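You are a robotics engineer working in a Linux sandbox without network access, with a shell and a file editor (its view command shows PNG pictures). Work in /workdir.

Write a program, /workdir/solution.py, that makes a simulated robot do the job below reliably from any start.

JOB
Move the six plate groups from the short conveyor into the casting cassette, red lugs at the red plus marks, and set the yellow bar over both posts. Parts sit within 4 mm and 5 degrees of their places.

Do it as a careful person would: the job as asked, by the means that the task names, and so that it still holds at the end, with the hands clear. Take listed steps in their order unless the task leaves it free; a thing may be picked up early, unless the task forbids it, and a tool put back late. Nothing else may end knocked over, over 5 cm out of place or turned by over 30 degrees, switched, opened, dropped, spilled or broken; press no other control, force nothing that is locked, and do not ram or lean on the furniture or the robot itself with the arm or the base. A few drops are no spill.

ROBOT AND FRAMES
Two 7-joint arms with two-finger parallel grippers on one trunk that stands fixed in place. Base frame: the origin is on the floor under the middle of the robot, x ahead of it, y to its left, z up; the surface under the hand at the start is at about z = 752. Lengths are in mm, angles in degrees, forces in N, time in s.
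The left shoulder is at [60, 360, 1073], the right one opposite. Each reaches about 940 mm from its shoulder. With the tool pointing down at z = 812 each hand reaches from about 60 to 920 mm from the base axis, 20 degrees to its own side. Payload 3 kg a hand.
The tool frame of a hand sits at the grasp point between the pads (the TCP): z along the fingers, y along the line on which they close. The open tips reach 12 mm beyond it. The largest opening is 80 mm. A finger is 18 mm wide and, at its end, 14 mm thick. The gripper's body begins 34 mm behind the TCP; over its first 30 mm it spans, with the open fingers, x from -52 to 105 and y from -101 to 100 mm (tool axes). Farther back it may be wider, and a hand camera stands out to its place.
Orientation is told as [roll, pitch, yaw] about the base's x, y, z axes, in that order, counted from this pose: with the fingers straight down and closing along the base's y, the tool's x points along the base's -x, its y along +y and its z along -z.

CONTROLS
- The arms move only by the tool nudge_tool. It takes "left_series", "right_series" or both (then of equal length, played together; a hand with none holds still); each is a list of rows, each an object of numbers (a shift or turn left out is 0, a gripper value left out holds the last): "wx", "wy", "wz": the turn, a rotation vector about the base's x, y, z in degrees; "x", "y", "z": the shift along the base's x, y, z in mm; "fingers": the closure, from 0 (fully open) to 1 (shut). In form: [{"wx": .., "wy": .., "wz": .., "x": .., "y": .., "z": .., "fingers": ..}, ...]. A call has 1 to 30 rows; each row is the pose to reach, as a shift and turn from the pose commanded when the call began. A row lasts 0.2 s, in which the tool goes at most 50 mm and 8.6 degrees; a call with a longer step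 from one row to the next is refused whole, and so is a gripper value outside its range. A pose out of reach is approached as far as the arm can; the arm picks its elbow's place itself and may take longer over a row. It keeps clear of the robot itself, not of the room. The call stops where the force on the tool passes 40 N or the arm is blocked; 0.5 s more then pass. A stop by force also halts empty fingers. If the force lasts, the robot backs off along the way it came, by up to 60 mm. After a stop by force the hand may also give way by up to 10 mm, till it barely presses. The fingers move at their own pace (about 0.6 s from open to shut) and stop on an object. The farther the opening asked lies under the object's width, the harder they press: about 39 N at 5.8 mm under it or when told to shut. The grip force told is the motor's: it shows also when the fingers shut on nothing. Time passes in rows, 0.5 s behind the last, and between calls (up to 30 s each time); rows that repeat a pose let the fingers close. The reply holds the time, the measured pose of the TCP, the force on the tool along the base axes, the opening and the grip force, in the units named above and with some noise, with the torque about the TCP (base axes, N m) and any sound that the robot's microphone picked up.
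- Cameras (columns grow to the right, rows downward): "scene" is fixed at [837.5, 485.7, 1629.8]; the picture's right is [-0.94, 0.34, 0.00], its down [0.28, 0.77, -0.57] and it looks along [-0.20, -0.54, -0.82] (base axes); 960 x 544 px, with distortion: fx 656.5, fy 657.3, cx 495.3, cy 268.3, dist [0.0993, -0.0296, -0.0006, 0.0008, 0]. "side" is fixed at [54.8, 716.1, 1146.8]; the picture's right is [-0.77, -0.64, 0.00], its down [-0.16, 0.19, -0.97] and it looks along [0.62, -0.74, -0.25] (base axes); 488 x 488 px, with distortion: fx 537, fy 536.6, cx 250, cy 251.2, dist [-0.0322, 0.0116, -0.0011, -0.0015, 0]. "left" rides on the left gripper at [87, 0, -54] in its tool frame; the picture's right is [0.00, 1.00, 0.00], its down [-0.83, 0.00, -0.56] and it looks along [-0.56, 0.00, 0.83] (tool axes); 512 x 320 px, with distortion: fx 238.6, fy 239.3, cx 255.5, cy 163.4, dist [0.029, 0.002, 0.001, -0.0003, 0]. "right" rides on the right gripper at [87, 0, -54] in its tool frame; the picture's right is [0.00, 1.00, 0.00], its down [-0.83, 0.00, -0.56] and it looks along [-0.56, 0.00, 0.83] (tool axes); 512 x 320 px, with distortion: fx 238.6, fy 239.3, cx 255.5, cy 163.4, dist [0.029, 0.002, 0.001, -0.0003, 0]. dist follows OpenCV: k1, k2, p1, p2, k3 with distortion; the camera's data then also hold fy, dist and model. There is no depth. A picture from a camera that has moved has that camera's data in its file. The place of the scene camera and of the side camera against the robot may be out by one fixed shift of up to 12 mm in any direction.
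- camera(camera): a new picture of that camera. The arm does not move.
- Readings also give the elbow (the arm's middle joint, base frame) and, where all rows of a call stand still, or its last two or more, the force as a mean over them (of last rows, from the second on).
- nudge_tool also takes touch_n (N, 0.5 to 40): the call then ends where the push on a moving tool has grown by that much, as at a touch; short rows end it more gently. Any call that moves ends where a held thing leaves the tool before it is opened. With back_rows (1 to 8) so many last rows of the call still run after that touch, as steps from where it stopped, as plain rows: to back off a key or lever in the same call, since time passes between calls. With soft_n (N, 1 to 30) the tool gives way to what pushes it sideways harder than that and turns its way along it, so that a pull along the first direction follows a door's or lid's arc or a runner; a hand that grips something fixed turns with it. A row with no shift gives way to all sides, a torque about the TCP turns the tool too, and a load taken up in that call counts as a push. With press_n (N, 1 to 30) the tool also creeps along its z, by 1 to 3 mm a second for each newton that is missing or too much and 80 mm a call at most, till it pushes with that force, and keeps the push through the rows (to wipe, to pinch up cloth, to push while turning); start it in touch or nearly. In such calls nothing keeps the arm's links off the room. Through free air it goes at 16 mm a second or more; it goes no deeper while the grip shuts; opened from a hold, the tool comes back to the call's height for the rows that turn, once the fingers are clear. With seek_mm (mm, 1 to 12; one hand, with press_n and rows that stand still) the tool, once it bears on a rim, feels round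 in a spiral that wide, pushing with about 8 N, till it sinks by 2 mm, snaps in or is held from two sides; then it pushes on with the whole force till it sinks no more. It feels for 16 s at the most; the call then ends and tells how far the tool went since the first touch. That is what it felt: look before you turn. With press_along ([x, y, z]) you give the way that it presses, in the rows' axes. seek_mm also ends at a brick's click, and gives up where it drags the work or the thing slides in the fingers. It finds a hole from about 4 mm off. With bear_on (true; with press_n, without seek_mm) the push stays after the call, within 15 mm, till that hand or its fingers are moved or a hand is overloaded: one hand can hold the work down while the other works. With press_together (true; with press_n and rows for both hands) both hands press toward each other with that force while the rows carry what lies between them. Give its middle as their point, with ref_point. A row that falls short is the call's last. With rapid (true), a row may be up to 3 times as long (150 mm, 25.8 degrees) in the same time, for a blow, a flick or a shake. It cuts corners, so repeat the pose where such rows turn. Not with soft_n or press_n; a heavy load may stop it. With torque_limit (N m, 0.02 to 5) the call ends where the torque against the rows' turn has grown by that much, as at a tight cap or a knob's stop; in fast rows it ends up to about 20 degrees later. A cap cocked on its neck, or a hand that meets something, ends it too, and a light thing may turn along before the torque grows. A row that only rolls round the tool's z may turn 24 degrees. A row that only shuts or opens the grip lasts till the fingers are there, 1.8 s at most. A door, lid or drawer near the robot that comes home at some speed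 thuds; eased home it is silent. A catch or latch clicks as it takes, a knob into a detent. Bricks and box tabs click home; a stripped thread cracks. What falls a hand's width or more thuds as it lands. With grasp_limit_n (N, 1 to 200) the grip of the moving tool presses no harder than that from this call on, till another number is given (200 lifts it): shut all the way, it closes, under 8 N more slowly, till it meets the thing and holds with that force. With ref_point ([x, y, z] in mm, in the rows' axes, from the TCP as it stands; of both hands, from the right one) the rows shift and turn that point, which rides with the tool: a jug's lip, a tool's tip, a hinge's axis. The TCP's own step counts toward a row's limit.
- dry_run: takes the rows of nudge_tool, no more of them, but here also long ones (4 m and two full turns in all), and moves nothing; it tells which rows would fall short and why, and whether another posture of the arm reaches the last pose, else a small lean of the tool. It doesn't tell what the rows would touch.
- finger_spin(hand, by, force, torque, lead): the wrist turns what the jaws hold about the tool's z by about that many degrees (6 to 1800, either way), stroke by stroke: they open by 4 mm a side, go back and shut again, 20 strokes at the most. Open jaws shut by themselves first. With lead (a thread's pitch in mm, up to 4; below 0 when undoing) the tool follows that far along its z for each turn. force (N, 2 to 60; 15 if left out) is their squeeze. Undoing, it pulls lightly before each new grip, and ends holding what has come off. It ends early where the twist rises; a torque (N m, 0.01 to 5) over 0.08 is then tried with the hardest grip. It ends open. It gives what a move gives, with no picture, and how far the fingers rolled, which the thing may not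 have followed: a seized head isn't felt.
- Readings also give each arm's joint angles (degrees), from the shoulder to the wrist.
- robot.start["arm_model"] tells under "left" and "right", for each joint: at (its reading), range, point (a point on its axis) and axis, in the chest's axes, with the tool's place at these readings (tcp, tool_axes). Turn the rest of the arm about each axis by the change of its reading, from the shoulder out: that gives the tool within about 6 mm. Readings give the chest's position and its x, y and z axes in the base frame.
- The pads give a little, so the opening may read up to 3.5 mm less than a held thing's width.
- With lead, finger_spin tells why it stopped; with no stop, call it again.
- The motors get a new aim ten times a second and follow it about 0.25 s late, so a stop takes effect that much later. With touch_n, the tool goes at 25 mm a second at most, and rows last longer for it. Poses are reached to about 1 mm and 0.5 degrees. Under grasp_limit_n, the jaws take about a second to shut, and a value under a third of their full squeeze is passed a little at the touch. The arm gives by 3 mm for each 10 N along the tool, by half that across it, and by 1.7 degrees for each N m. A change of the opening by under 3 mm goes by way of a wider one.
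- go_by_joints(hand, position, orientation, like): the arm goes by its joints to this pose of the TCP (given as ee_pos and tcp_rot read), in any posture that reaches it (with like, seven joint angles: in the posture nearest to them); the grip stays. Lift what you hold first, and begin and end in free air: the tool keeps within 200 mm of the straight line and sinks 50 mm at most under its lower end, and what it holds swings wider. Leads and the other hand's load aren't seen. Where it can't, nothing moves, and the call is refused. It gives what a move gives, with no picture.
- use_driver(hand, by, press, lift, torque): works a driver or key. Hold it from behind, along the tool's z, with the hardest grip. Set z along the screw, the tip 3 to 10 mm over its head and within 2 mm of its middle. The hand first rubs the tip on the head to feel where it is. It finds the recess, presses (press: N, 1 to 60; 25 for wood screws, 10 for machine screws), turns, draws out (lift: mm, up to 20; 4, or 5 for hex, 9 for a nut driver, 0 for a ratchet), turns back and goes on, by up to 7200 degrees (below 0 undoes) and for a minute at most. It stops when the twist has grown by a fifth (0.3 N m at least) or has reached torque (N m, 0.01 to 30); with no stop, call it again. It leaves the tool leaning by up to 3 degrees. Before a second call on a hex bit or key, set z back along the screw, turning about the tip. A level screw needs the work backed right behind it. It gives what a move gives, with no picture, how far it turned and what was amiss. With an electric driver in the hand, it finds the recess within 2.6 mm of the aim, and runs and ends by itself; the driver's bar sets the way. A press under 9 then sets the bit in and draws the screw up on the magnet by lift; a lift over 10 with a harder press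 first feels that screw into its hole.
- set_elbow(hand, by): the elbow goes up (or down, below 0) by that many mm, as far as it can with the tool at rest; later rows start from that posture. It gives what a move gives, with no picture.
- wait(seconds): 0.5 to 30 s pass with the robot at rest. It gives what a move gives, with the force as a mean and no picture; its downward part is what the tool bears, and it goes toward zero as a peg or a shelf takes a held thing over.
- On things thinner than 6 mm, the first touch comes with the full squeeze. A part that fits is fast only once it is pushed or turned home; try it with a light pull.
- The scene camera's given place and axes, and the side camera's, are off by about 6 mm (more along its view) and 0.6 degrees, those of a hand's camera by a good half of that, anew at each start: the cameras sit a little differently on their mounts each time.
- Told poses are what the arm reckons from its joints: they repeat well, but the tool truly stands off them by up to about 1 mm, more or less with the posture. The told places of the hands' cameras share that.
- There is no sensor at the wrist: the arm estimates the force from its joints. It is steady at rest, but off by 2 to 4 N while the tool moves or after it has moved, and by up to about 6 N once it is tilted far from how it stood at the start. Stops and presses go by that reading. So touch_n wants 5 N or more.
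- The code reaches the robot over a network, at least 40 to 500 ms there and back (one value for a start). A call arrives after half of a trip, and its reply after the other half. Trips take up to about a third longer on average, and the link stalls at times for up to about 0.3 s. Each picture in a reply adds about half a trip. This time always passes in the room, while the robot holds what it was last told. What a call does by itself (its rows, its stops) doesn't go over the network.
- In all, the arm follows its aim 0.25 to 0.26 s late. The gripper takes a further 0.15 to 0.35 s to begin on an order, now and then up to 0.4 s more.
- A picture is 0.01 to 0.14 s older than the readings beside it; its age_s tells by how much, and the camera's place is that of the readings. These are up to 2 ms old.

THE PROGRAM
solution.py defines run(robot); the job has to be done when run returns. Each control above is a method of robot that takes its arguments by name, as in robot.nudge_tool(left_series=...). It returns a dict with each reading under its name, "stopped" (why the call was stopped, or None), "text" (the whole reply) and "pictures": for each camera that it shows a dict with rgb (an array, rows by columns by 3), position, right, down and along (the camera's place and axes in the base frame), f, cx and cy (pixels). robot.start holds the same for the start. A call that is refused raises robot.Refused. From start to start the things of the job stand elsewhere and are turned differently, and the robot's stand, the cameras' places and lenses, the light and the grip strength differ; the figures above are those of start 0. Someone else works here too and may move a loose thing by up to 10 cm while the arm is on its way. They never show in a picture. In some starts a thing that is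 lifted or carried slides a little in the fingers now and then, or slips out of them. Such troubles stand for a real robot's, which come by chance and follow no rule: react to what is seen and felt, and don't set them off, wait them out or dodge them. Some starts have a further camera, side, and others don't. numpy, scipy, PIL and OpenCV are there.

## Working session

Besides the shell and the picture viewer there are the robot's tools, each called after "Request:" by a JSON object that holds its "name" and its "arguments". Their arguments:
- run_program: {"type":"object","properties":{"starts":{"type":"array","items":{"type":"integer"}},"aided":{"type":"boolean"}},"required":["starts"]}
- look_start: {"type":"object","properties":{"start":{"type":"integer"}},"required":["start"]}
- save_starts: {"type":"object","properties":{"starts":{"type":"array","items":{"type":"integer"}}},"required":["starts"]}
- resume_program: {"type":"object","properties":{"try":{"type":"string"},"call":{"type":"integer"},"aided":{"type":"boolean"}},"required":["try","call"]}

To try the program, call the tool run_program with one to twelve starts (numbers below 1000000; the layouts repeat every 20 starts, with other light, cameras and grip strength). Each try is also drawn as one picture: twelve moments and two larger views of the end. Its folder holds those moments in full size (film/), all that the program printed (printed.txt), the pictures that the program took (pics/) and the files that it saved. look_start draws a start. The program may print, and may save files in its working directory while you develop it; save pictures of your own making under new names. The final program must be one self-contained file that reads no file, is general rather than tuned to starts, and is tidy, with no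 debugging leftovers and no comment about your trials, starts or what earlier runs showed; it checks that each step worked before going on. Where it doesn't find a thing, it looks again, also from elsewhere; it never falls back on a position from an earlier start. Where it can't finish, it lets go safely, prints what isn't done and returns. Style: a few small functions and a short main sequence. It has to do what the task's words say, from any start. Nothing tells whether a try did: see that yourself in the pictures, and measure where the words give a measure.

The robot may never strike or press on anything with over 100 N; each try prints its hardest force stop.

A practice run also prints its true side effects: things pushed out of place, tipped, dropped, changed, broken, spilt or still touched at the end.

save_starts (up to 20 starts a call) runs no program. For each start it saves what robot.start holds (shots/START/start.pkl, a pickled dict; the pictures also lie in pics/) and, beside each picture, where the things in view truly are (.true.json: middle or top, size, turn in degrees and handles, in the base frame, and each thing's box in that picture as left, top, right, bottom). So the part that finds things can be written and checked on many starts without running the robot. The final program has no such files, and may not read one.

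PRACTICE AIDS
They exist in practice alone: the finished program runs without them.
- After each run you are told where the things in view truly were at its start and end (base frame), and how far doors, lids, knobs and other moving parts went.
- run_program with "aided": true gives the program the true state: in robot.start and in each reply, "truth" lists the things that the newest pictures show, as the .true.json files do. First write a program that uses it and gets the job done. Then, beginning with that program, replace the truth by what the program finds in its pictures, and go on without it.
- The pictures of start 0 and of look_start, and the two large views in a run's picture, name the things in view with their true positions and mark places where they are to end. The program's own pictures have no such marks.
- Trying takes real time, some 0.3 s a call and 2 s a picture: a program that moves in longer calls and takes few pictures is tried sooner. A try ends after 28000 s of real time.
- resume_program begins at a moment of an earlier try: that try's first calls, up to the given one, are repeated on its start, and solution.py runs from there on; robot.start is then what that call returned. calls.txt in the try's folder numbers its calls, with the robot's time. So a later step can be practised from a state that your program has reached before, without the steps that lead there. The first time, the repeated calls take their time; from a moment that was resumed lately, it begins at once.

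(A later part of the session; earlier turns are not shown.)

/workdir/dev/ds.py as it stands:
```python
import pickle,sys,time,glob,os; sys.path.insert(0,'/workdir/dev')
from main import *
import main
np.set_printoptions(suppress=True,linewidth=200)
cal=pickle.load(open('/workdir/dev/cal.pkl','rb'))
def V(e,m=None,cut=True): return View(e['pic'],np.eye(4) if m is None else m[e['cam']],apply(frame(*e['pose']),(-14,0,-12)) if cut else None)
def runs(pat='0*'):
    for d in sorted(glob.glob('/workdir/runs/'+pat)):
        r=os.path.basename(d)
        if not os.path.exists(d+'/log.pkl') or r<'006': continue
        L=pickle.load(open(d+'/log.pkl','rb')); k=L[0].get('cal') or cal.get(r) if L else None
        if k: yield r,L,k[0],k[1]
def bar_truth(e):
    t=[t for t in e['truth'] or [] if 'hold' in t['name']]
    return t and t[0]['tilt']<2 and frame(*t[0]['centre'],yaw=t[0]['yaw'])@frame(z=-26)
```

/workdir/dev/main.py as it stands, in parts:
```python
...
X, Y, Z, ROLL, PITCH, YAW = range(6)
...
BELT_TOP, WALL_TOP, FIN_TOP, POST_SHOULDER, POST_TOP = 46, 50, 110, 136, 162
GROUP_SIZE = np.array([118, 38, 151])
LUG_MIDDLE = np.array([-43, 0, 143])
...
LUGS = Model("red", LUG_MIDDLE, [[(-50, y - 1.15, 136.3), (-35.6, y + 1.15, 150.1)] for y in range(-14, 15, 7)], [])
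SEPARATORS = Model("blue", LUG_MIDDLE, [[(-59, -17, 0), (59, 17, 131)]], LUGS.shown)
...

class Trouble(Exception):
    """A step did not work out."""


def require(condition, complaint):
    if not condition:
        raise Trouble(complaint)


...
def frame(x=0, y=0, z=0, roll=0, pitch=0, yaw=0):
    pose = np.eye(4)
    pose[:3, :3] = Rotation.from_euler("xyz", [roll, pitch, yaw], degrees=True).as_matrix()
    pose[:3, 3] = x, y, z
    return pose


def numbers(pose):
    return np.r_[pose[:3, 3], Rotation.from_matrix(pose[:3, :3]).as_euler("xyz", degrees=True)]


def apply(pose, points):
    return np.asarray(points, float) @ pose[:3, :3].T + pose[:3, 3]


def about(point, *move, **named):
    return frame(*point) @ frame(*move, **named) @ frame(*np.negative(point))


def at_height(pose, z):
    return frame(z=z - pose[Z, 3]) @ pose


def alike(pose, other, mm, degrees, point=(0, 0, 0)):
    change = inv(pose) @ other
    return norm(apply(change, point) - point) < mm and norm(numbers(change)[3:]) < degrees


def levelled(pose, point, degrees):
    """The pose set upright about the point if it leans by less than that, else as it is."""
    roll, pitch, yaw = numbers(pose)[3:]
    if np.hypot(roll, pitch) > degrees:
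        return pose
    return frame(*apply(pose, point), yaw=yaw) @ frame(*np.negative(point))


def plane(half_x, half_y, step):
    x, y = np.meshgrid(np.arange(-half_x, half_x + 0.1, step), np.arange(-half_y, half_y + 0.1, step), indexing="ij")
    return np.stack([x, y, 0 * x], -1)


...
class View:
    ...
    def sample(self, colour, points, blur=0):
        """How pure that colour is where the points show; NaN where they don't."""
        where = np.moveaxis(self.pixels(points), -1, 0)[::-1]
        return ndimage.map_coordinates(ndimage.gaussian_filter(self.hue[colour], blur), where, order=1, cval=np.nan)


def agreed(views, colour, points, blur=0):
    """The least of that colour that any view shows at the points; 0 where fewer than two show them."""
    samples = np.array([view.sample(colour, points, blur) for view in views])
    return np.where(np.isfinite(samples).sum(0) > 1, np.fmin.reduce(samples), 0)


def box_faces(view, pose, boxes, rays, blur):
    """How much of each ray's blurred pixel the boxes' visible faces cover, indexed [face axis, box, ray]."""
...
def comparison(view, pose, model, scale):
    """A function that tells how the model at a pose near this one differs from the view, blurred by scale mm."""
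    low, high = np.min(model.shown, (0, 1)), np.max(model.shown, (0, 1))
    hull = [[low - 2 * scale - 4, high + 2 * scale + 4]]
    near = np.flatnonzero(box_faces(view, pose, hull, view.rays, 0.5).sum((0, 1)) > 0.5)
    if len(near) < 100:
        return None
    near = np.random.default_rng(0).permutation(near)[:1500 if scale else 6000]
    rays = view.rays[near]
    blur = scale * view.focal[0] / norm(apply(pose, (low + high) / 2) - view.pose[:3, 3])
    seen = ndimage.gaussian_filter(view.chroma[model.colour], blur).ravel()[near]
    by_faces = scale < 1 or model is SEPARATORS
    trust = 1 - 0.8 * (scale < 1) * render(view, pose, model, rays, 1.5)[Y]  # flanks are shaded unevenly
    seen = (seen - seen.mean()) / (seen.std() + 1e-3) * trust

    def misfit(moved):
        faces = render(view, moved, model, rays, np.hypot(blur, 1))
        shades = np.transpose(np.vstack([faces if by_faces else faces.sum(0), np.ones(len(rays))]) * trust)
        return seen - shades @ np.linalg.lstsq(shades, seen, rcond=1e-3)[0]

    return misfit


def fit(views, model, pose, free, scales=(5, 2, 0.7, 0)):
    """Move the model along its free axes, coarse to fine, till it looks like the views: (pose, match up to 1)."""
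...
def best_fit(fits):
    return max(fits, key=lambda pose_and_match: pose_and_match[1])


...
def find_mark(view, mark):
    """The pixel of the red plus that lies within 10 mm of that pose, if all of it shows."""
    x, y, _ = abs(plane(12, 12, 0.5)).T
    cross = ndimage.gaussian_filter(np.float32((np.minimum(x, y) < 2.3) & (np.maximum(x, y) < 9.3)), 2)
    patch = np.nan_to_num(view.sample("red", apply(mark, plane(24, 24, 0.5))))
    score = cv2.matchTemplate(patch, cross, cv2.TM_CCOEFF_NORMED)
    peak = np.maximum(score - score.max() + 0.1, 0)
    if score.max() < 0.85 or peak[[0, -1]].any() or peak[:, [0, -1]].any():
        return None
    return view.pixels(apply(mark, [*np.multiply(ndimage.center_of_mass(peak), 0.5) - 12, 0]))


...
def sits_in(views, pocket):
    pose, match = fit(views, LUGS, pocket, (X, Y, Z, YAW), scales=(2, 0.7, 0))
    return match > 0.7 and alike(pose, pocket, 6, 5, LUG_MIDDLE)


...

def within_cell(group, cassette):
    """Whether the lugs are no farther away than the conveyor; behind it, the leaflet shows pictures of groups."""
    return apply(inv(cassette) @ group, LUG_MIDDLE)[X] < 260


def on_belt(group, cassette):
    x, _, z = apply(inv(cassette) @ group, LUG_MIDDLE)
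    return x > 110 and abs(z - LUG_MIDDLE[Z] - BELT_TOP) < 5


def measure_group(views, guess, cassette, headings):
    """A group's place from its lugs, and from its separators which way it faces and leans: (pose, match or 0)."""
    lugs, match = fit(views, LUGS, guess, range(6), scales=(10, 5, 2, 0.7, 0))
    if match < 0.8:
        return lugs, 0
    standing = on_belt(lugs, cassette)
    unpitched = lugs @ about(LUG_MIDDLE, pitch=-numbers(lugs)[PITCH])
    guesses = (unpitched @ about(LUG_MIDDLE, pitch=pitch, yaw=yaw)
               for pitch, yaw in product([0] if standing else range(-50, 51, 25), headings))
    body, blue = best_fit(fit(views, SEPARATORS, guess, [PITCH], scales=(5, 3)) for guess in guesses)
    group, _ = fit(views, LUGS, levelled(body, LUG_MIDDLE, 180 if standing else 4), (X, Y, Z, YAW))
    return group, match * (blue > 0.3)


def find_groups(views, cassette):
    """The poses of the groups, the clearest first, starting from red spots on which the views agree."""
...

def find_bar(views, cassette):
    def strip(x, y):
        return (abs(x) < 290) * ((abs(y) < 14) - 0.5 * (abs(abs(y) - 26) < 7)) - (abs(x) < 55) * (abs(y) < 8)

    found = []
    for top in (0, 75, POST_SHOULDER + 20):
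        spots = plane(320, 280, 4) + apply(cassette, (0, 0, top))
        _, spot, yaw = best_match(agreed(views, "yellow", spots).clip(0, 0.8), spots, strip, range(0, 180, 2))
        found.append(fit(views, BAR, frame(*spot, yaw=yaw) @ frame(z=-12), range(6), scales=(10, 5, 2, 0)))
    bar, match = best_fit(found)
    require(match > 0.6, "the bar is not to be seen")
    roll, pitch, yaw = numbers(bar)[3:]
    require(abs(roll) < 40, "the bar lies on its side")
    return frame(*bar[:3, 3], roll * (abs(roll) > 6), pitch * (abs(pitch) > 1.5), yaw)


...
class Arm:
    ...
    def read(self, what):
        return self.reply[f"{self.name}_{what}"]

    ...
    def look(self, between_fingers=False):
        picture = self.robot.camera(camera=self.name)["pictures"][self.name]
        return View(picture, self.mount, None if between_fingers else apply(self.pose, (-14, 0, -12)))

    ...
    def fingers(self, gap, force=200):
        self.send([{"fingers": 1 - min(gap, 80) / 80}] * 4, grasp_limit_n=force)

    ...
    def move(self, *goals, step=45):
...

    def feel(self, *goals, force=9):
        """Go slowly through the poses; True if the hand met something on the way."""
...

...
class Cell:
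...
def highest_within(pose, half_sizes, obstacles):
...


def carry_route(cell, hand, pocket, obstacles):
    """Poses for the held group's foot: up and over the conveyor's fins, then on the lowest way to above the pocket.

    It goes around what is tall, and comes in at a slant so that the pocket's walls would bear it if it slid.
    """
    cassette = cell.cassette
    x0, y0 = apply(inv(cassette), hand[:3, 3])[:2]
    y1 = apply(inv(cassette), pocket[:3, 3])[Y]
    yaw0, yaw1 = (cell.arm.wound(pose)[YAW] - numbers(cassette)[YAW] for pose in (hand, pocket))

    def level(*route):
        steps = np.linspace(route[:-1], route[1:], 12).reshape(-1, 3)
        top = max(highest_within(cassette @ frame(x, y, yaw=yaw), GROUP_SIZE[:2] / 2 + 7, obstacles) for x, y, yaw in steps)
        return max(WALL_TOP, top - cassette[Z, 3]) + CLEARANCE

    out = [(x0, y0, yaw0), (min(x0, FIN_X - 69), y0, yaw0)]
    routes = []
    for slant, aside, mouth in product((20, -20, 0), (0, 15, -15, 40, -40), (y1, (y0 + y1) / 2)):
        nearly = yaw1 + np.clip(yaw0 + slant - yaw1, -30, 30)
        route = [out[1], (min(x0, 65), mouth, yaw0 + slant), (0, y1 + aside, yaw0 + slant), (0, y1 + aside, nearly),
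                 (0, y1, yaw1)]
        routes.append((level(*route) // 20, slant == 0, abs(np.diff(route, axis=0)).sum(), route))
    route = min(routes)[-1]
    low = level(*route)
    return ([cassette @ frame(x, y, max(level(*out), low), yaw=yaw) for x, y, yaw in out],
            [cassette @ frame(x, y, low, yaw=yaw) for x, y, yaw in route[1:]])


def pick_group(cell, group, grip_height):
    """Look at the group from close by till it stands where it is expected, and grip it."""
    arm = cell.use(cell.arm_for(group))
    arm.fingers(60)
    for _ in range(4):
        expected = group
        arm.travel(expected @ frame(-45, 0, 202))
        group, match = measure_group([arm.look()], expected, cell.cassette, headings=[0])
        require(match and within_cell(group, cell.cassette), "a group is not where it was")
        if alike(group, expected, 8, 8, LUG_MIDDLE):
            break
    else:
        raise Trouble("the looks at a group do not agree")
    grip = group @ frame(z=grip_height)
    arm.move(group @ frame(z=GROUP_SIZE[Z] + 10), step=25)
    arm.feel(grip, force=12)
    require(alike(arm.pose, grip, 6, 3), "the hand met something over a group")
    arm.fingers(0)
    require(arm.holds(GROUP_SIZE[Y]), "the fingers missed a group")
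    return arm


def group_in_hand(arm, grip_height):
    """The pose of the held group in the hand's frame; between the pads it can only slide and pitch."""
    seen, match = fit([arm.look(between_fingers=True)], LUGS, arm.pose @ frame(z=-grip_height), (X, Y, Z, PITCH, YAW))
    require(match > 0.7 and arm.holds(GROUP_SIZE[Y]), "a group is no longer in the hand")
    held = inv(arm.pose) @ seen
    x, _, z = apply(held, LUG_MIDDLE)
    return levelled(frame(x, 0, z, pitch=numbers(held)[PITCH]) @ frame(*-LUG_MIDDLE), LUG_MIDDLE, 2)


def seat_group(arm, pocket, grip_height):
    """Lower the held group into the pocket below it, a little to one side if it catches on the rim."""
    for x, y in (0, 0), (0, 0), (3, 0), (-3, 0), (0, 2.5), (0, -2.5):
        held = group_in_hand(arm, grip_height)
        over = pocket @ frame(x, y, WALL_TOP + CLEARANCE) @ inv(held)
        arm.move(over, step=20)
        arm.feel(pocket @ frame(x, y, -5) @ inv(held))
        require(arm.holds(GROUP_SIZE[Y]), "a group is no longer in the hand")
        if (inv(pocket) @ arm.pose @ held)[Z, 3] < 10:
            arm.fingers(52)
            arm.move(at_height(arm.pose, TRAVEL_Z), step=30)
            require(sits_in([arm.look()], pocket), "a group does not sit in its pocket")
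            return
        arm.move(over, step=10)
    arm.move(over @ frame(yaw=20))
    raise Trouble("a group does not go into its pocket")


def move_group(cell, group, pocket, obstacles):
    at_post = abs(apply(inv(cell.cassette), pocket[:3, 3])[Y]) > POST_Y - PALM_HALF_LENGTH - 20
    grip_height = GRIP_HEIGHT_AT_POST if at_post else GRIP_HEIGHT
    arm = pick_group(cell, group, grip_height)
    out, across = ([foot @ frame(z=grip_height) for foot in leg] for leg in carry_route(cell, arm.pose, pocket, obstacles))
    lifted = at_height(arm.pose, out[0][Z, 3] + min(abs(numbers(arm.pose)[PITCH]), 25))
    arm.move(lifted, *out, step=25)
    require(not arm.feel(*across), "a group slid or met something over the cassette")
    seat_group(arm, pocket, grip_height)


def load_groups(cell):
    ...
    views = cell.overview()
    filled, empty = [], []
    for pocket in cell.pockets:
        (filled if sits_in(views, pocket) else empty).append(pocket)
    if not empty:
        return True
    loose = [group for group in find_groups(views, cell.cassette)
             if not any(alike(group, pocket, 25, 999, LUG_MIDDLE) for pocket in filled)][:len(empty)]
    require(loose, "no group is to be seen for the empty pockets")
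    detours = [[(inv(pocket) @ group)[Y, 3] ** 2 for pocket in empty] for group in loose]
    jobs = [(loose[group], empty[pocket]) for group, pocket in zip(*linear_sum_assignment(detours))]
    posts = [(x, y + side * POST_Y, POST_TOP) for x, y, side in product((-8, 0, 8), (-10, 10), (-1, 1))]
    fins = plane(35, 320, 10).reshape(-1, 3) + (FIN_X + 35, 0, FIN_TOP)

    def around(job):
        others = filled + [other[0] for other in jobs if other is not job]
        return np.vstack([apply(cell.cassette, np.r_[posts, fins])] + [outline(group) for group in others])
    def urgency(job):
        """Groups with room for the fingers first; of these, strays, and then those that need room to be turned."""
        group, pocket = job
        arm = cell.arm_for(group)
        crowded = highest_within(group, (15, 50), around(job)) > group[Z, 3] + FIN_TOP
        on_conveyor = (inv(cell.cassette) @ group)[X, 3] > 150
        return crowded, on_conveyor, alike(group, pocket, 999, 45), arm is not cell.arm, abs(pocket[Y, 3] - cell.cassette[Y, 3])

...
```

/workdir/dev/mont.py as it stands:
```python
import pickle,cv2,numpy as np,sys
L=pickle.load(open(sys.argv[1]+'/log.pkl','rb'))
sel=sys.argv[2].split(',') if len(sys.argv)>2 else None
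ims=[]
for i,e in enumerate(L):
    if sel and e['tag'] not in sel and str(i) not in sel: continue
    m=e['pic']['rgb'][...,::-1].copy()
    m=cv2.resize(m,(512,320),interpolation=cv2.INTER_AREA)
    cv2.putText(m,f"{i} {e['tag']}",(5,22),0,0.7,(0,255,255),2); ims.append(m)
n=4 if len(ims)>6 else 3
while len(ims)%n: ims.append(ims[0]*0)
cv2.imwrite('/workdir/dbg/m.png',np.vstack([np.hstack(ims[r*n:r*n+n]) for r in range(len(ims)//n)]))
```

```bash
cd /workdir/dev; cp main.py main_v011.py; python - <<'E'
s=open('main.py').read()
s=s.replace('''    """The pixel of the red plus that lies within 10 mm of that pose, if all of it shows."""''','''    """The pixel of the red plus that lies within 28 mm of that pose, if all of it shows."""''')
s=s.replace('''    patch = np.nan_to_num(view.sample("red", apply(mark, plane(24, 24, 0.5))))
    score = cv2.matchTemplate(patch, cross, cv2.TM_CCOEFF_NORMED)
''','''    patch = np.nan_to_num(view.sample("red", apply(mark, plane(42, 42, 0.5))))
    contrast = cv2.matchTemplate(patch, cross, cv2.TM_CCOEFF) / (cross.var() * cross.size)
    score = cv2.matchTemplate(patch, cross, cv2.TM_CCOEFF_NORMED) * (contrast > 0.15)
''')
s=s.replace("0.5) - 12, 0]))","0.5) - 30, 0]))")
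s=s.replace('''    hull = [[low - 2 * scale - 4, high + 2 * scale + 4]]
    near = np.flatnonzero(box_faces(view, pose, hull, view.rays, 0.5).sum((0, 1)) > 0.5)
''','''    margin = (2 * scale + 4) * np.array([1, 0.3 if model is SEPARATORS else 1, 1])  # neighbours are blue as well
    near = np.flatnonzero(box_faces(view, pose, [[low - margin, high + margin]], view.rays, 0.5).sum((0, 1)) > 0.5)
''')
s=s.replace('''    if match < 0.8:
        return lugs, 0
    standing = on_belt(lugs, cassette)
    unpitched = lugs @ about(LUG_MIDDLE, pitch=-numbers(lugs)[PITCH])
    guesses = (unpitched @ about(LUG_MIDDLE, pitch=pitch, yaw=yaw)
               for pitch, yaw in product([0] if standing else range(-50, 51, 25), headings))
    body, blue = best_fit(fit(views, SEPARATORS, guess, [PITCH], scales=(5, 3)) for guess in guesses)
    group, _ = fit(views, LUGS, levelled(body, LUG_MIDDLE, 180 if standing else 4), (X, Y, Z, YAW))
    return group, match * (blue > 0.3)
''','''    if match < 0.6:
        return lugs, 0
    standing = on_belt(lugs, cassette)
    guesses = (levelled(lugs, LUG_MIDDLE, 180) @ about(LUG_MIDDLE, pitch=pitch, yaw=yaw)
               for pitch, yaw in product([0] if standing else range(-50, 51, 25), headings))
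    body, blue = best_fit(fit(views, SEPARATORS, guess, [PITCH], scales=(3, 2)) for guess in guesses)
    group, red = fit(views, LUGS, levelled(body, LUG_MIDDLE, 180 if standing else 4), (X, Y, Z, YAW))
    main_dbg.append((match, red, blue, group))
    return group, match * (blue > 0.3)
''')
s=s.replace("class Trouble","main_dbg = []\nclass Trouble")
open('main.py','w').write(s)
E
cat > t20.py <<'E'
from ds import *
import main
def sets():
  for r,L,c,m in runs():
    for i,e in enumerate(L):
        if e['tag'] in('over','badover','lostover') and e['cam']=='left': yield r,i,c,m,L[i:i+2]
        if e['tag'] in('load_groups','make_room') and [x['tag'] for x in L[i:i+4]]==[e['tag']]*4 and (L[i-1]['tag']!=e['tag']): yield r,i,c,m,L[i:i+4]
if __name__=='__main__':
  out=[]
  for k,(r,i,c,m,es) in enumerate(sets()):
    if k%int(sys.argv[2])!=int(sys.argv[1]): continue
    views=[V(e,m) for e in es]; main.main_dbg.clear(); G=find_groups(views,c)
    TT=list({tuple(t['centre']):t for e in es for t in e['truth'] if 'plate group' in t['name']}.values())
    rows=[]
    for lug,red,blue,g in main.main_dbg:
        j=min(range(len(TT)),key=lambda j:norm(apply(g,(0,0,75.5))-TT[j]['centre'])); T=TT[j]
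        rows.append((j,norm(apply(g,(0,0,75.5))-T['centre']),(numbers(g)[5]-T['yaw']+180)%360-180,lug,red,blue,within_cell(g,c),numbers(inv(c)@g@frame(*LUG_MIDDLE))))
    out.append((r,i,len(es),TT,rows))
  pickle.dump(out,open(f'/tmp/g{sys.argv[1]}.pkl','wb'))
E
nproc; rm -f /tmp/g?.pkl; time (for k in 0 1 2 3; do OMP_NUM_THREADS=1 python t20.py $k 4 & done; wait)
```

```text
2
Still running in the background as job /tmp/bash_jobs.1000/1dfad4dc0088 (pid 3929).
```

```bash
cd /workdir/dev; cat /tmp/bash_jobs.1000/1dfad4dc0088/stderr | tail -5; cat > t21.py <<'E'
from ds import *
D=[x for f in glob.glob('/tmp/g?.pkl') for x in pickle.load(open(f,'rb'))]
print(len(D)); T=[];G=[]
for r,i,n,TT,rows in sorted(D,key=lambda d:d[:2]):
    good=[x for x in rows if x[1]<25]
    for j,t in enumerate(TT):
        mine=[x for x in good if x[0]==j]
        if not mine:
            if t['centre'][2]>830: print('missed',r,i,n,t['centre'],t['yaw'],t['tilt'])
            continue
        b=max(mine,key=lambda x:x[3]+x[5]); T.append((r,i,n,b[1],b[2],b[3],b[4],b[5],t['centre']))
    for x in rows:
        if x[6] and not any(norm(x[7][:3]-g[7][:3])<25 for g in good): G.append((r,i,n,x[1],x[3],x[4],x[5],x[7][:3].round().tolist()))
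f=lambda x:[round(float(v),2) if isinstance(v,float) else v for v in x]
print('true',len(T))
for t in sorted(T,key=lambda t:t[5]+t[7])[:10]: print(f(t))
print('worst pos')
for t in sorted(T,key=lambda t:-t[3]-abs(t[4]))[:6]: print(f(t))
print('ghost',len(G))
for t in sorted(G,key=lambda t:-t[4]-t[6])[:16]: print(f(t))
E
python t21.py
```

```text
real	20m16.148s
user	39m58.980s
sys	0m2.017s
52
missed 010_start11 24 4 [615.0, 150.0, 873.0] 0.0 0
missed 010_start12 10 4 [767.0, -412.0, 873.0] -88.0 0
missed 010_start12 32 4 [767.0, -412.0, 873.0] -88.0 0
missed 010_start4 43 4 [716.0, 99.0, 873.0] 0.0 0
true 301
['011_start12', 38, 4, 13.68, 0.09, 0.76, 0.75, 0.37, [574.0, -351.0, 827.0]]
['011_start11', 70, 4, 2.29, -0.73, 0.79, 0.76, 0.4, [425.0, 100.0, 827.0]]
['011_start11', 40, 4, 2.8, 0.29, 0.77, 0.73, 0.43, [425.0, 100.0, 827.0]]
['011_start9', 34, 4, 1.87, 0.28, 0.76, 0.75, 0.45, [474.0, -300.0, 827.0]]
['011_start2', 39, 4, 15.47, -0.27, 0.75, 0.75, 0.46, [424.0, -251.0, 827.0]]
['011_start12', 10, 4, 3.88, -3.61, 0.8, 0.95, 0.45, [765.0, 100.0, 873.0]]
['009_start0', 41, 4, 1.9, -0.6, 0.88, 0.86, 0.37, [576.0, -200.0, 827.0]]
['010_start11', 24, 4, 3.13, -0.56, 0.82, 0.78, 0.44, [425.0, -299.0, 827.0]]
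['011_start12', 31, 4, 1.91, -0.38, 0.86, 0.86, 0.41, [574.0, -351.0, 827.0]]
['011_start4', 34, 4, 21.83, -0.33, 0.86, 0.81, 0.46, [525.0, -349.0, 827.0]]
worst pos
['011_start11', 40, 4, 21.77, -1.6, 0.84, 0.78, 0.58, [417.0, -306.0, 877.0]]
['011_start4', 34, 4, 21.83, -0.33, 0.86, 0.81, 0.46, [525.0, -349.0, 827.0]]
['011_start11', 82, 4, 20.43, 1.32, 0.89, 0.77, 0.5, [420.0, -310.0, 877.0]]
['011_start11', 70, 4, 20.93, -0.56, 0.85, 0.79, 0.57, [420.0, -310.0, 877.0]]
['011_start11', 46, 4, 20.36, 0.49, 0.88, 0.81, 0.53, [417.0, -306.0, 877.0]]
['008_start9', 22, 2, 19.61, -1.15, 0.98, 0.93, 0.6, [474.0, -301.0, 827.0]]
ghost 403
['008_start11', 27, 2, 87.53, 0.79, 0.75, 0.79, [65.0, -19.0, 74.0]]
['008_start11', 24, 2, 90.06, 0.79, 0.79, 0.78, [67.0, -17.0, 71.0]]
['008_start9', 29, 2, 90.76, 0.77, 0.77, 0.8, [68.0, -18.0, 69.0]]
['008_start9', 22, 2, 97.85, 0.81, 0.81, 0.64, [70.0, -16.0, 61.0]]
['010_start4', 54, 4, 68.65, 0.96, 0.89, 0.49, [-44.0, 200.0, 145.0]]
['008_start4', 2, 2, 187.47, 0.83, 0.8, 0.61, [243.0, 0.0, 34.0]]
['008_start10', 2, 2, 204.9, 0.83, 0.81, 0.62, [251.0, -6.0, 16.0]]
['008_start4', 18, 2, 188.67, 0.82, 0.76, 0.62, [243.0, -0.0, 34.0]]
['008_start8', 2, 2, 192.78, 0.82, 0.76, 0.61, [244.0, 0.0, 29.0]]
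['008_start9', 32, 2, 114.16, 0.76, 0.67, 0.65, [70.0, -16.0, 61.0]]
['009_start0', 41, 4, 74.01, 0.96, 0.83, 0.43, [-46.0, 200.0, 146.0]]
['008_start9', 22, 2, 171.65, 0.77, 0.76, 0.63, [240.0, 266.0, 45.0]]
['008_start11', 2, 2, 205.91, 0.79, 0.76, 0.59, [252.0, 294.0, 17.0]]
['008_start8', 2, 2, 200.43, 0.75, 0.71, 0.63, [252.0, -146.0, 18.0]]
['010_start12', 32, 4, 72.92, 0.89, 0.83, 0.49, [-44.0, 200.0, 145.0]]
['010_start12', 32, 4, 73.65, 0.89, 0.83, 0.49, [-44.0, 200.0, 145.0]]
```

```bash
cd /workdir/dev; cat > t21.py <<'E'
from ds import *
D=[x for f in glob.glob('/tmp/g?.pkl') for x in pickle.load(open(f,'rb'))]
R={r:c for r,L,c,m in runs()}
T=[];G=[]
for r,i,n,TT,rows in sorted(D,key=lambda d:d[:2]):
    if n<4: continue
    c=R[r]; LUG=[apply(inv(c)@frame(*t['centre'],yaw=t['yaw']),(-43,0,67.5)) for t in TT]
    for j,t in enumerate(TT):
        mine=[x for x in rows if norm(x[7][:3]-LUG[j])<25]
        if t['centre'][2]<840: continue
        if not mine: print('missed',r,i,t['centre'],t['yaw']); continue
        b=max(mine,key=lambda x:x[3]+x[5]); T.append((r,i,b[1],b[2],b[3],b[4],b[5],t['centre']))
        if abs(b[2])>20: print('flipped',r,i,t['centre'],t['yaw'],np.round(b[3:6],2))
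    for x in rows:
        if x[6] and x[7][2]>90 and not any(norm(x[7][:3]-g)<25 for g in LUG): G.append((r,i,x[1],x[3],x[4],x[5],x[7][:3].round().tolist()))
f=lambda x:[round(float(v),2) if isinstance(v,float) else v for v in x]
print('true',len(T))
for t in sorted(T,key=lambda t:t[4]+t[6])[:8]: print(f(t))
print('ghost',len(G))
for t in sorted(G,key=lambda t:-t[3]-t[5])[:8]: print(f(t))
for t in sorted(G,key=lambda t:-t[4])[:3]: print(f(t))
E
python t21.py; python mont.py ../runs/010_start12 10,11,12,13; grep -m8 "group find" ../runs/010_start12/trace.txt
```

```text
missed 010_start11 24 [615.0, 150.0, 873.0] 0.0
missed 010_start12 10 [767.0, -412.0, 873.0] -88.0
missed 010_start12 32 [767.0, -412.0, 873.0] -88.0
missed 010_start4 43 [716.0, 99.0, 873.0] 0.0
true 110
['011_start12', 10, 3.88, -3.61, 0.8, 0.95, 0.45, [765.0, 100.0, 873.0]]
['011_start11', 10, 3.17, -3.51, 0.92, 0.94, 0.43, [615.0, 150.0, 873.0]]
['010_start9', 21, 1.95, -1.87, 0.98, 0.97, 0.39, [665.0, 150.0, 873.0]]
['011_start11', 20, 3.3, -4.08, 0.87, 0.91, 0.5, [615.0, 150.0, 873.0]]
['011_start9', 17, 3.06, 3.54, 0.96, 0.93, 0.43, [665.0, -350.0, 873.0]]
['011_start11', 82, 20.43, 1.32, 0.89, 0.77, 0.5, [420.0, -310.0, 877.0]]
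['011_start11', 58, 2.81, -1.53, 0.9, 0.85, 0.5, [417.0, -306.0, 877.0]]
['011_start11', 46, 20.36, 0.49, 0.88, 0.81, 0.53, [417.0, -306.0, 877.0]]
ghost 104
['010_start11', 24, 62.95, 0.78, 0.76, 0.52, [57.0, -73.0, 100.0]]
['011_start11', 20, 115.43, 0.7, 0.68, 0.6, [208.0, 137.0, 91.0]]
['010_start11', 24, 89.97, 0.68, 0.65, 0.61, [194.0, 132.0, 114.0]]
['011_start11', 20, 87.14, 0.8, 0.78, 0.47, [56.0, -72.0, 94.0]]
['011_start11', 20, 117.45, 0.73, 0.76, 0.53, [212.0, 263.0, 91.0]]
['010_start9', 21, 94.12, 0.68, 0.67, 0.56, [204.0, 128.0, 113.0]]
['011_start2', 26, 90.88, 0.8, 0.77, 0.44, [55.0, -74.0, 96.0]]
['010_start9', 21, 58.43, 0.77, 0.74, 0.47, [57.0, -75.0, 97.0]]
['011_start12', 10, 210.17, 0.73, 0.85, 0.3, [-78.0, -26.0, 227.0]]
['011_start2', 10, 212.27, 0.7, 0.84, 0.31, [-78.0, -25.0, 231.0]]
['011_start9', 10, 213.34, 0.69, 0.82, 0.29, [-79.0, -26.0, 231.0]]
```

View /workdir/dbg/m.png

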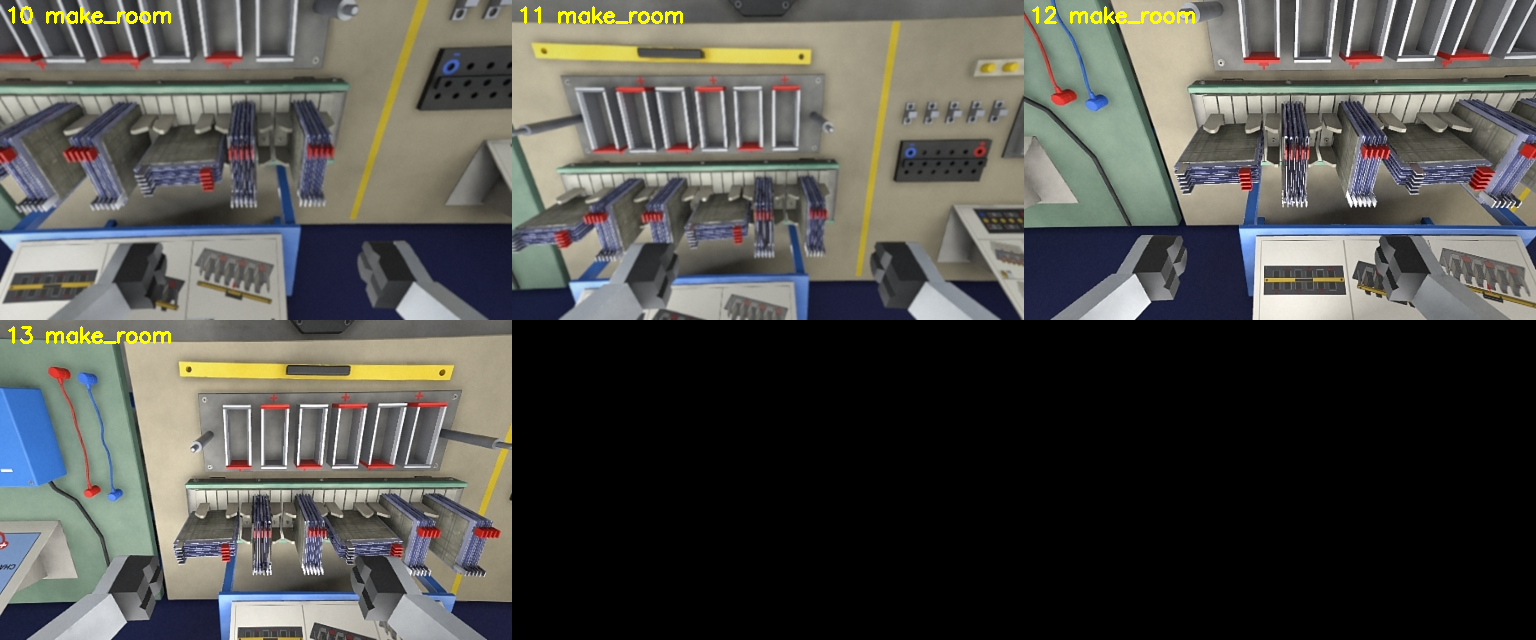

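```bash
cd /workdir/dev; cat > t16.py <<'E'
from ds import *
R={r:(L,c,m) for r,L,c,m in runs('01*')}
for r,i,ce,yaw in [('010_start11',24,[615.0, 150.0, 873.0],0),('010_start12',10,[767.0, -412.0, 873.0],-88),('010_start4',43,[716,99,873],0),('011_start12',10,[765,100,873],0)]:
    L,c,m=R[r]; views=[V(e,m) for e in L[i:i+4]]
    T=frame(*ce,yaw=yaw)@frame(z=-75.5); lug=apply(T,LUG_MIDDLE)
    print(r,lug.round(),[v.sample('red',[lug],2).round(2)[0] for v in views])
    heights = np.arange(96, 210, 6)[:, None] * (0, 0, 1)
    spots = apply(c, plane(240, 420, 4)[:, :, None] + heights + (20, 0, 0))
    red = agreed(views, "red", spots, blur=2)
    peaks = (red == ndimage.maximum_filter(red, 9)) & (red > 0.25)
    print('  peaks',peaks.sum())
    for s,q in zip(spots[peaks],red[peaks]):
        if norm(s-lug)<70:
            print('  ',(s-lug).round(),q.round(2),[v.sample('red',[s],2).round(2)[0] for v in views])
            guesses = [frame(*s, yaw=yaw) @ frame(*-LUG_MIDDLE) for yaw in range(0, 180, 45)]
            F=[fit(views, LUGS, guess, (X, Y, Z, YAW), scales=(10, 5, 2)) for guess in guesses]
            for p,k in F: print('      ',(apply(p,LUG_MIDDLE)-lug).round(1),numbers(p)[5].round(),round(k,2))
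    p,k=fit(views,LUGS,T,range(6)); print('  from truth',(apply(p,LUG_MIDDLE)-lug).round(1),numbers(p)[3:].round(),round(k,2))
E
python t16.py
```

```text
010_start11 [572. 150. 940.] [np.float32(nan), np.float32(nan), np.float32(0.73), np.float32(nan)]
  peaks 16
  from truth [1.2 0.4 1.4] [ -3. -11.  -4.] 0.96
010_start12 [ 765. -369.  940.] [np.float32(nan), np.float32(nan), np.float32(1.28), np.float32(nan)]
  peaks 14
  from truth [ 8.9 -1.4 -8.3] [  1.   1. -87.] 0.97
010_start4 [673.  99. 940.] [np.float32(0.96), np.float32(nan), np.float32(nan), np.float32(nan)]
  peaks 13
  from truth [ 12.    3.7 -11.9] [  7. -13.   4.] 0.83
011_start12 [722. 100. 940.] [np.float32(0.81), np.float32(0.53), np.float32(nan), np.float32(1.21)]
  peaks 17
   [ 7. 10. -8.] 0.64 [np.float32(0.9), np.float32(0.64), np.float32(nan), np.float32(1.28)]
       [ 1.2 -0.6  3.5] -3.0 0.91
       [ 1.5 -0.4  3.4] 21.0 0.76
       [ 2.7  2.6 -0.3] 84.0 0.3
       [ 1.9 -0.5  2.9] 162.0 0.84
  from truth [ 0.6 -0.6  3.5] [ -7. -12.  -3.] 0.98
```

```bash
cd /workdir/dev; python - <<'E'
s=open('main.py').read()
a=s.index('def within_cell'); b=s.index('def find_bar')
s=s[:a]+'''def measure_group(views, guess, cassette):
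    """A group's place from its lugs, and from its separators which way it faces and leans: (pose, score or 0).

    Red things that lie lower than lugs do, and the pictures on the leaflet behind the conveyor, do not count.
    """
    lugs, match = fit(views, LUGS, guess, range(6), scales=(10, 5, 2, 0.7, 0))
    x, _, z = apply(inv(cassette) @ lugs, LUG_MIDDLE)
    if match < 0.7 or x > 260 or not 115 < z < 215:
        return lugs, 0
    on_belt = x > 110 and abs(z - LUG_MIDDLE[Z] - BELT_TOP) < 5
    guesses = (levelled(lugs, LUG_MIDDLE, 180) @ about(LUG_MIDDLE, pitch=pitch, yaw=yaw)
               for pitch, yaw in product([0] if on_belt else range(-50, 51, 25), (0, 180)))
    body, blue = best_fit(fit(views, SEPARATORS, guess, [PITCH], scales=(3, 2)) for guess in guesses)
    group, red = fit(views, LUGS, levelled(body, LUG_MIDDLE, 180 if on_belt else 4), (X, Y, Z, YAW))
    score = max(match, red) + blue / 2
    return group, score * (score > 1)


def find_groups(views, cassette):
    """The poses of the groups, the clearest first, starting from red spots on which the views agree."""
    heights = np.arange(108, 210, 6)[:, None] * (0, 0, 1)
    spots = apply(cassette, plane(240, 420, 4)[:, :, None] + heights + (20, 0, 0))
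    red = agreed(views, "red", spots, blur=2)
    peaks = (red == ndimage.maximum_filter(red, 9)) & (red > 0.25)
    found = []
    for spot in spots[peaks]:
        guesses = (frame(*spot, yaw=yaw) @ frame(*-LUG_MIDDLE) for yaw in range(0, 180, 45))
        guess, _ = best_fit(fit(views, LUGS, guess, (X, Y, Z, YAW), scales=(10, 5, 2)) for guess in guesses)
        found.append(measure_group(views, guess, cassette))
    groups = []
    for pose, score in sorted(found, key=lambda candidate: -candidate[1]):
        if score and not any(alike(pose, other, 25, 999, LUG_MIDDLE) for other in groups):
            groups.append(levelled(pose, LUG_MIDDLE, 180))
    return groups


'''+s[b:]
s=s.replace("main_dbg = []\n","")
s=s.replace('''        group, match = measure_group([arm.look()], expected, cell.cassette, headings=[0])
        require(match and within_cell(group, cell.cassette), "a group is not where it was")
''','''        group, score = measure_group([arm.look()], expected, cell.cassette)
        require(score, "a group is not where it was")
''')
open('main.py','w').write(s)
E
cat > t22.py <<'E'
from ds import *
import main
_f=main.fit; rec=[]
def spy(v,mod,p,free,**k):
    r=_f(v,mod,p,free,**k); rec.append((mod.colour,r[1],r[0])); return r
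main.fit=spy
n=0
for r,L,c,m in runs('01*'):
    for i,e in enumerate(L):
        if not e['tag'].endswith('pick_group'): continue
        n+=1
        if n%2!=int(sys.argv[1]): continue
        g0=frame(*e['pose'])@frame(45,0,-202); rec.clear()
        g,s=measure_group([V(e,m)],g0,c)
        T=min((t for t in e['truth'] if 'plate group' in t['name']),key=lambda t:norm(apply(g0,(0,0,75.5))-t['centre']))
        B=[x for x in rec if x[0]=='blue']; b=[max([x[1] for x in B[k::2]],default=0) for k in (0,1)]
        print(r,i,f"s {s:.2f} lug {rec[0][1]:.2f} blue {b[0]:.2f} flip {b[1]:.2f} err",(apply(g,(0,0,75.5))-T['centre']).round(1),round((numbers(g)[5]-T['yaw']+180)%360-180,1),'pitch',numbers(g)[4].round(),T['tilt'],len(B))
E
for k in 0 1; do OMP_NUM_THREADS=1 python t22.py $k > /tmp/o$k.txt 2>&1 & done; wait; cat /tmp/o[01].txt > /tmp/all.txt; wc -l /tmp/all.txt; sort -k4,4n /tmp/all.txt | head -8; echo; awk '{print $8-$10, $0}' /tmp/all.txt | sort -n | head -8; echo;  grep ' 10$' /tmp/all.txt
```

```text
77 /tmp/all.txt
010_start12 17 s 1.18 lug 0.97 blue 0.43 flip 0.03 err [ 0.8  0.7 -0.1] 0.9 pitch 0.0 0 2
011_start12 16 s 1.18 lug 0.97 blue 0.42 flip 0.03 err [0.7 0.8 0.2] 0.9 pitch 0.0 0 2
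011_start11 74 s 1.22 lug 0.88 blue 0.68 flip 0.53 err [-0.9  0.3  0.3] -0.2 pitch 0.0 0 10
011_start11 92 s 1.23 lug 0.89 blue 0.68 flip 0.52 err [-0.   1.1  0.1] -0.3 pitch 0.0 0 10
011_start11 50 s 1.24 lug 0.89 blue 0.69 flip 0.56 err [-0.7  0.4  0.5] 0.6 pitch 0.0 0 10
011_start11 44 s 1.25 lug 0.92 blue 0.67 flip 0.50 err [-1.   0.4  0.7] 0.5 pitch 0.0 0 10
011_start11 86 s 1.25 lug 0.90 blue 0.70 flip 0.53 err [-0.5  1.1  0.2] -0.2 pitch 0.0 0 10
011_start11 56 s 1.26 lug 0.88 blue 0.75 flip 0.56 err [-0.5  0.7  0.2] -0.3 pitch 0.0 0 10

0.13 011_start11 50 s 1.24 lug 0.89 blue 0.69 flip 0.56 err [-0.7  0.4  0.5] 0.6 pitch 0.0 0 10
0.13 011_start11 51 s 1.30 lug 0.95 blue 0.70 flip 0.57 err [11.5  4.3  7.6] 0.1 pitch -10.0 0 10
0.14 011_start11 57 s 1.29 lug 0.92 blue 0.75 flip 0.61 err [ 1.1  0.9 -0.5] -0.7 pitch 0.0 0 10
0.15 011_start11 74 s 1.22 lug 0.88 blue 0.68 flip 0.53 err [-0.9  0.3  0.3] -0.2 pitch 0.0 0 10
0.15 011_start11 93 s 1.27 lug 0.93 blue 0.68 flip 0.53 err [0.9 0.8 0.3] -0.8 pitch 0.0 0 10
0.16 011_start11 87 s 1.26 lug 0.93 blue 0.66 flip 0.50 err [ 0.9  1.2 -0.2] -0.6 pitch 0.0 0 10
0.16 011_start11 92 s 1.23 lug 0.89 blue 0.68 flip 0.52 err [-0.   1.1  0.1] -0.3 pitch 0.0 0 10
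0.16 011_start11 99 s 1.30 lug 0.91 blue 0.79 flip 0.63 err [ 1.3  1.5 -0.1] -0.8 pitch 0.0 0 10

011_start11 45 s 1.27 lug 0.93 blue 0.69 flip 0.49 err [0.6 0.8 0.2] 0.3 pitch 0.0 0 10
011_start11 51 s 1.30 lug 0.95 blue 0.70 flip 0.57 err [11.5  4.3  7.6] 0.1 pitch -10.0 0 10
011_start11 57 s 1.29 lug 0.92 blue 0.75 flip 0.61 err [ 1.1  0.9 -0.5] -0.7 pitch 0.0 0 10
011_start11 63 s 1.28 lug 0.93 blue 0.71 flip 0.52 err [0.3 1.1 0.1] 0.1 pitch 0.0 0 10
011_start11 75 s 1.27 lug 0.93 blue 0.68 flip 0.51 err [14.1  5.5 11.6] 0.2 pitch -13.0 0 10
011_start11 87 s 1.26 lug 0.93 blue 0.66 flip 0.50 err [ 0.9  1.2 -0.2] -0.6 pitch 0.0 0 10
011_start11 93 s 1.27 lug 0.93 blue 0.68 flip 0.53 err [0.9 0.8 0.3] -0.8 pitch 0.0 0 10
011_start11 99 s 1.30 lug 0.91 blue 0.79 flip 0.63 err [ 1.3  1.5 -0.1] -0.8 pitch 0.0 0 10
011_start11 44 s 1.25 lug 0.92 blue 0.67 flip 0.50 err [-1.   0.4  0.7] 0.5 pitch 0.0 0 10
011_start11 50 s 1.24 lug 0.89 blue 0.69 flip 0.56 err [-0.7  0.4  0.5] 0.6 pitch 0.0 0 10
011_start11 56 s 1.26 lug 0.88 blue 0.75 flip 0.56 err [-0.5  0.7  0.2] -0.3 pitch 0.0 0 10
011_start11 62 s 1.26 lug 0.90 blue 0.72 flip 0.52 err [-0.9  0.6  0.4] -0.1 pitch 0.0 0 10
011_start11 74 s 1.22 lug 0.88 blue 0.68 flip 0.53 err [-0.9  0.3  0.3] -0.2 pitch 0.0 0 10
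011_start11 86 s 1.25 lug 0.90 blue 0.70 flip 0.53 err [-0.5  1.1  0.2] -0.2 pitch 0.0 0 10
011_start11 92 s 1.23 lug 0.89 blue 0.68 flip 0.52 err [-0.   1.1  0.1] -0.3 pitch 0.0 0 10
011_start11 98 s 1.27 lug 0.90 blue 0.74 flip 0.54 err [-0.4  1.3  0.7] -0.6 pitch 0.0 0 10
```

```bash
cd /workdir; cat runs/01[01]*/trace.txt | grep 'sits_in/fit' | grep -v seat_group | python -c "
import sys,re,numpy as np
R=[]
for l in sys.stdin:
    m=float(re.search(r'red (\S+)',l)[1]); mv=eval(l.split('moved')[1]); R.append((m,np.linalg.norm(mv[:3]),abs(mv[5])))
R=np.array(R); near=(R[:,1]<8)&(R[:,2]<5)
print(np.sort(R[near,0]).round(2)[:40]); print(np.sort(R[R[:,0]>0.7,1]).round(1)[-20:],np.sort(R[R[:,0]>0.7,2]).round(1)[-10:]); print(np.sort(R[~near,0])[-10:])"; grep -h 'thread_bar [lr]' runs/011*/trace.txt | cut -c1-200 | grep -i touch\\\|stop; grep -h 'lies_on' runs/011*/trace.txt | cut -c1-200
```

```text
[0.15 0.17 0.17 0.17 0.19 0.25 0.3  0.31 0.31 0.34 0.34 0.36 0.38 0.39
 0.39 0.4  0.45 0.46 0.47 0.47 0.49 0.5  0.53 0.73 0.74 0.75 0.75 0.76
 0.77 0.78 0.79 0.83 0.83 0.83 0.83 0.84 0.84 0.86 0.88 0.88]
[2.8 2.8 2.8 2.8 2.8 2.8 2.8 2.9 2.9 2.9 2.9 2.9 2.9 3.  3.1 3.2 3.3 3.3
 3.3 3.4] [1.1 1.2 1.2 1.4 1.6 1.6 1.8 1.9 2.  2. ]
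[0.53 0.54 0.55 0.56 0.56 0.56 0.57 0.57 0.59 0.66]
485.0 #168 set_bar/thread_bar right n13 [575.6, -149.6, 932.0] [0.0, 0.0, 89.8] F [-0.3, 0.3, -3.5] gap 17.9 32.7 stopped in row 12 (right hand): the force on the tool changed by as much as was asked;
541.6 #196 set_bar/thread_bar right n13 [424.9, -50.1, 933.7] [0.2, -0.2, 89.8] F [-0.5, 2.5, -2.8] gap 18.0 27.3 stopped in row 11 (right hand): the force on the tool changed by as much as was asked;
414.4 #159 set_bar/thread_bar right n13 [525.8, -151.0, 933.2] [0.0, -0.1, 89.9] F [-0.1, 0.3, -1.7] gap 17.9 23.3 stopped in row 11 (right hand): the force on the tool changed by as much as was asked
564.1 #197 set_bar/thread_bar right n13 [474.2, -99.7, 933.8] [0.0, 0.0, 90.1] F [0.2, 1.7, -2.5] gap 17.9 28.9 stopped in row 11 (right hand): the force on the tool changed by as much as was asked; t
   fit set_bar/lies_on_posts/fit yellow 0.04 centre [573.5, -150.8, 919.9] [5.7, -2.0, 90.5] moved [-0.3, 4.7, 5.9, 5.7, -2.0, 0.8]
   fit set_bar/lies_on_posts/fit yellow 0.89 centre [576.2, -150.6, 916.2] [-0.5, -0.4, 89.7] moved [-0.7, -0.7, 2.1, -0.5, -0.4, -0.1]
   fit set_bar/lies_on_posts/fit yellow 0.03 centre [425.4, -48.5, 930.5] [2.8, 2.6, 90.0] moved [0.4, 0.7, 16.5, 2.8, 2.6, 0.2]
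   fit set_bar/lies_on_posts/fit yellow 0.08 centre [420.2, -44.0, 936.4] [-5.1, 4.0, 89.3] moved [4.2, 2.3, 22.5, -5.1, 4.0, -0.4]
   fit set_bar/lies_on_posts/fit yellow 0.95 centre [424.9, -48.9, 916.4] [-0.7, 0.2, 89.6] moved [1.1, -0.4, 2.3, -0.7, 0.2, -0.2]
   fit set_bar/lies_on_posts/fit yellow 0.06 centre [522.2, -153.2, 926.6] [2.2, 0.8, 89.9] moved [-2.9, 4.3, 12.5, 2.2, 0.8, 0.1]
   fit set_bar/lies_on_posts/fit yellow 0.93 centre [525.8, -150.0, 917.2] [-0.1, 0.1, 89.9] moved [0.7, -0.3, 3.1, -0.1, 0.1, 0.0]
   fit set_bar/lies_on_posts/fit yellow 0.07 centre [471.0, -86.4, 901.7] [0.8, 0.9, 90.7] moved [13.4, 4.1, -12.4, 0.8, 0.9, 0.8]
   fit set_bar/lies_on_posts/fit yellow 0.75 centre [474.2, -100.2, 916.4] [-0.2, -0.6, 90.1] moved [0.2, 0.4, 2.2, -0.2, -0.6, 0.2]
```

```bash
cd /workdir/dev; python - <<'E'
s=open('main.py').read()
def rep(a,b):
    global s
    assert s.count(a)==1,(s.count(a),a); s=s.replace(a,b)
rep("return match > 0.7 and alike(pose, pocket, 6, 5, LUG_MIDDLE)","return match > 0.63 and alike(pose, pocket, 6, 5, LUG_MIDDLE)")
rep('''def carry_route(cell, hand, pocket, obstacles):''','''def carry_route(cell, group, pocket, obstacles):''')
rep("apply(inv(cassette), hand[:3, 3])[:2]","apply(inv(cassette), group[:3, 3])[:2]")
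rep("for pose in (hand, pocket))","for pose in (group, pocket))")
rep('''def group_in_hand(arm, grip_height):
    """The pose of the held group in the hand's frame; between the pads it can only slide and pitch."""
    seen, match = fit([arm.look(between_fingers=True)], LUGS, arm.pose @ frame(z=-grip_height), (X, Y, Z, PITCH, YAW))
''','''def group_in_hand(arm, expected):
    """The pose of the held group in the hand's frame; between the pads it can only slide and pitch."""
    seen, match = fit([arm.look(between_fingers=True)], LUGS, arm.pose @ expected, (X, Y, Z, PITCH, YAW))
''')
rep("def seat_group(arm, pocket, grip_height):","def seat_group(arm, pocket, held):")
rep("        held = group_in_hand(arm, grip_height)\n","        held = group_in_hand(arm, held)\n")
rep("arm.feel(pocket @ frame(x, y, -5) @ inv(held))","arm.feel(pocket @ frame(x, y, -2) @ inv(held))")
rep('''    arm = pick_group(cell, group, grip_height)
    out, across = ([foot @ frame(z=grip_height) for foot in leg] for leg in carry_route(cell, arm.pose, pocket, obstacles))
    lifted = at_height(arm.pose, out[0][Z, 3] + min(abs(numbers(arm.pose)[PITCH]), 25))
    arm.move(lifted, *out, step=25)
    require(not arm.feel(*across), "a group slid or met something over the cassette")
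    seat_group(arm, pocket, grip_height)
''','''    arm, held = pick_group(cell, group, grip_height), frame(z=-grip_height)
    for _ in range(4):
        group = arm.pose @ held
        out, across = ([foot @ inv(held) for foot in leg] for leg in carry_route(cell, group, pocket, obstacles))
        arm.move(at_height(arm.pose, out[0][Z, 3] + min(abs(numbers(group)[PITCH]), 25)), *out, step=25)
        if not arm.feel(*across):
            return seat_group(arm, pocket, held)
        arm.fingers(0)
        held = group_in_hand(arm, held)
    raise Trouble("a group does not get across the cassette")
''')
rep('''def move_group(cell, group, pocket, obstacles):
''','''def move_group(cell, group, pocket, obstacles):
    """Take the group to its pocket; if it touches down on the way, see how it now sits in the hand and go on."""
''')
rep('''    require(loose, "no group is to be seen for the empty pockets")''','''    require(len(loose) == len(empty), "not all six groups are to be seen")''')
rep('''        crowded = highest_within(group, (15, 50), around(job)) > group[Z, 3] + FIN_TOP
''','''        crowded = (highest_within(group, (15, 50), around(job)) > group[Z, 3] + FIN_TOP
                   or highest_within(pocket, GROUP_SIZE[:2] / 2 + 4, around(job)) > 0)
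''')
rep('''"""Groups with room for the fingers first; of these, strays, and then those that need room to be turned."""''','''"""First those with room for the fingers and a free pocket; of these strays, then those to be turned."""''')
open('main.py','w').write(s)
E
cd ..; cat dev/main.py dev/wrap.py > solution.py; python -c "import ast;ast.parse(open('solution.py').read())"
```

```text
(no output)
```

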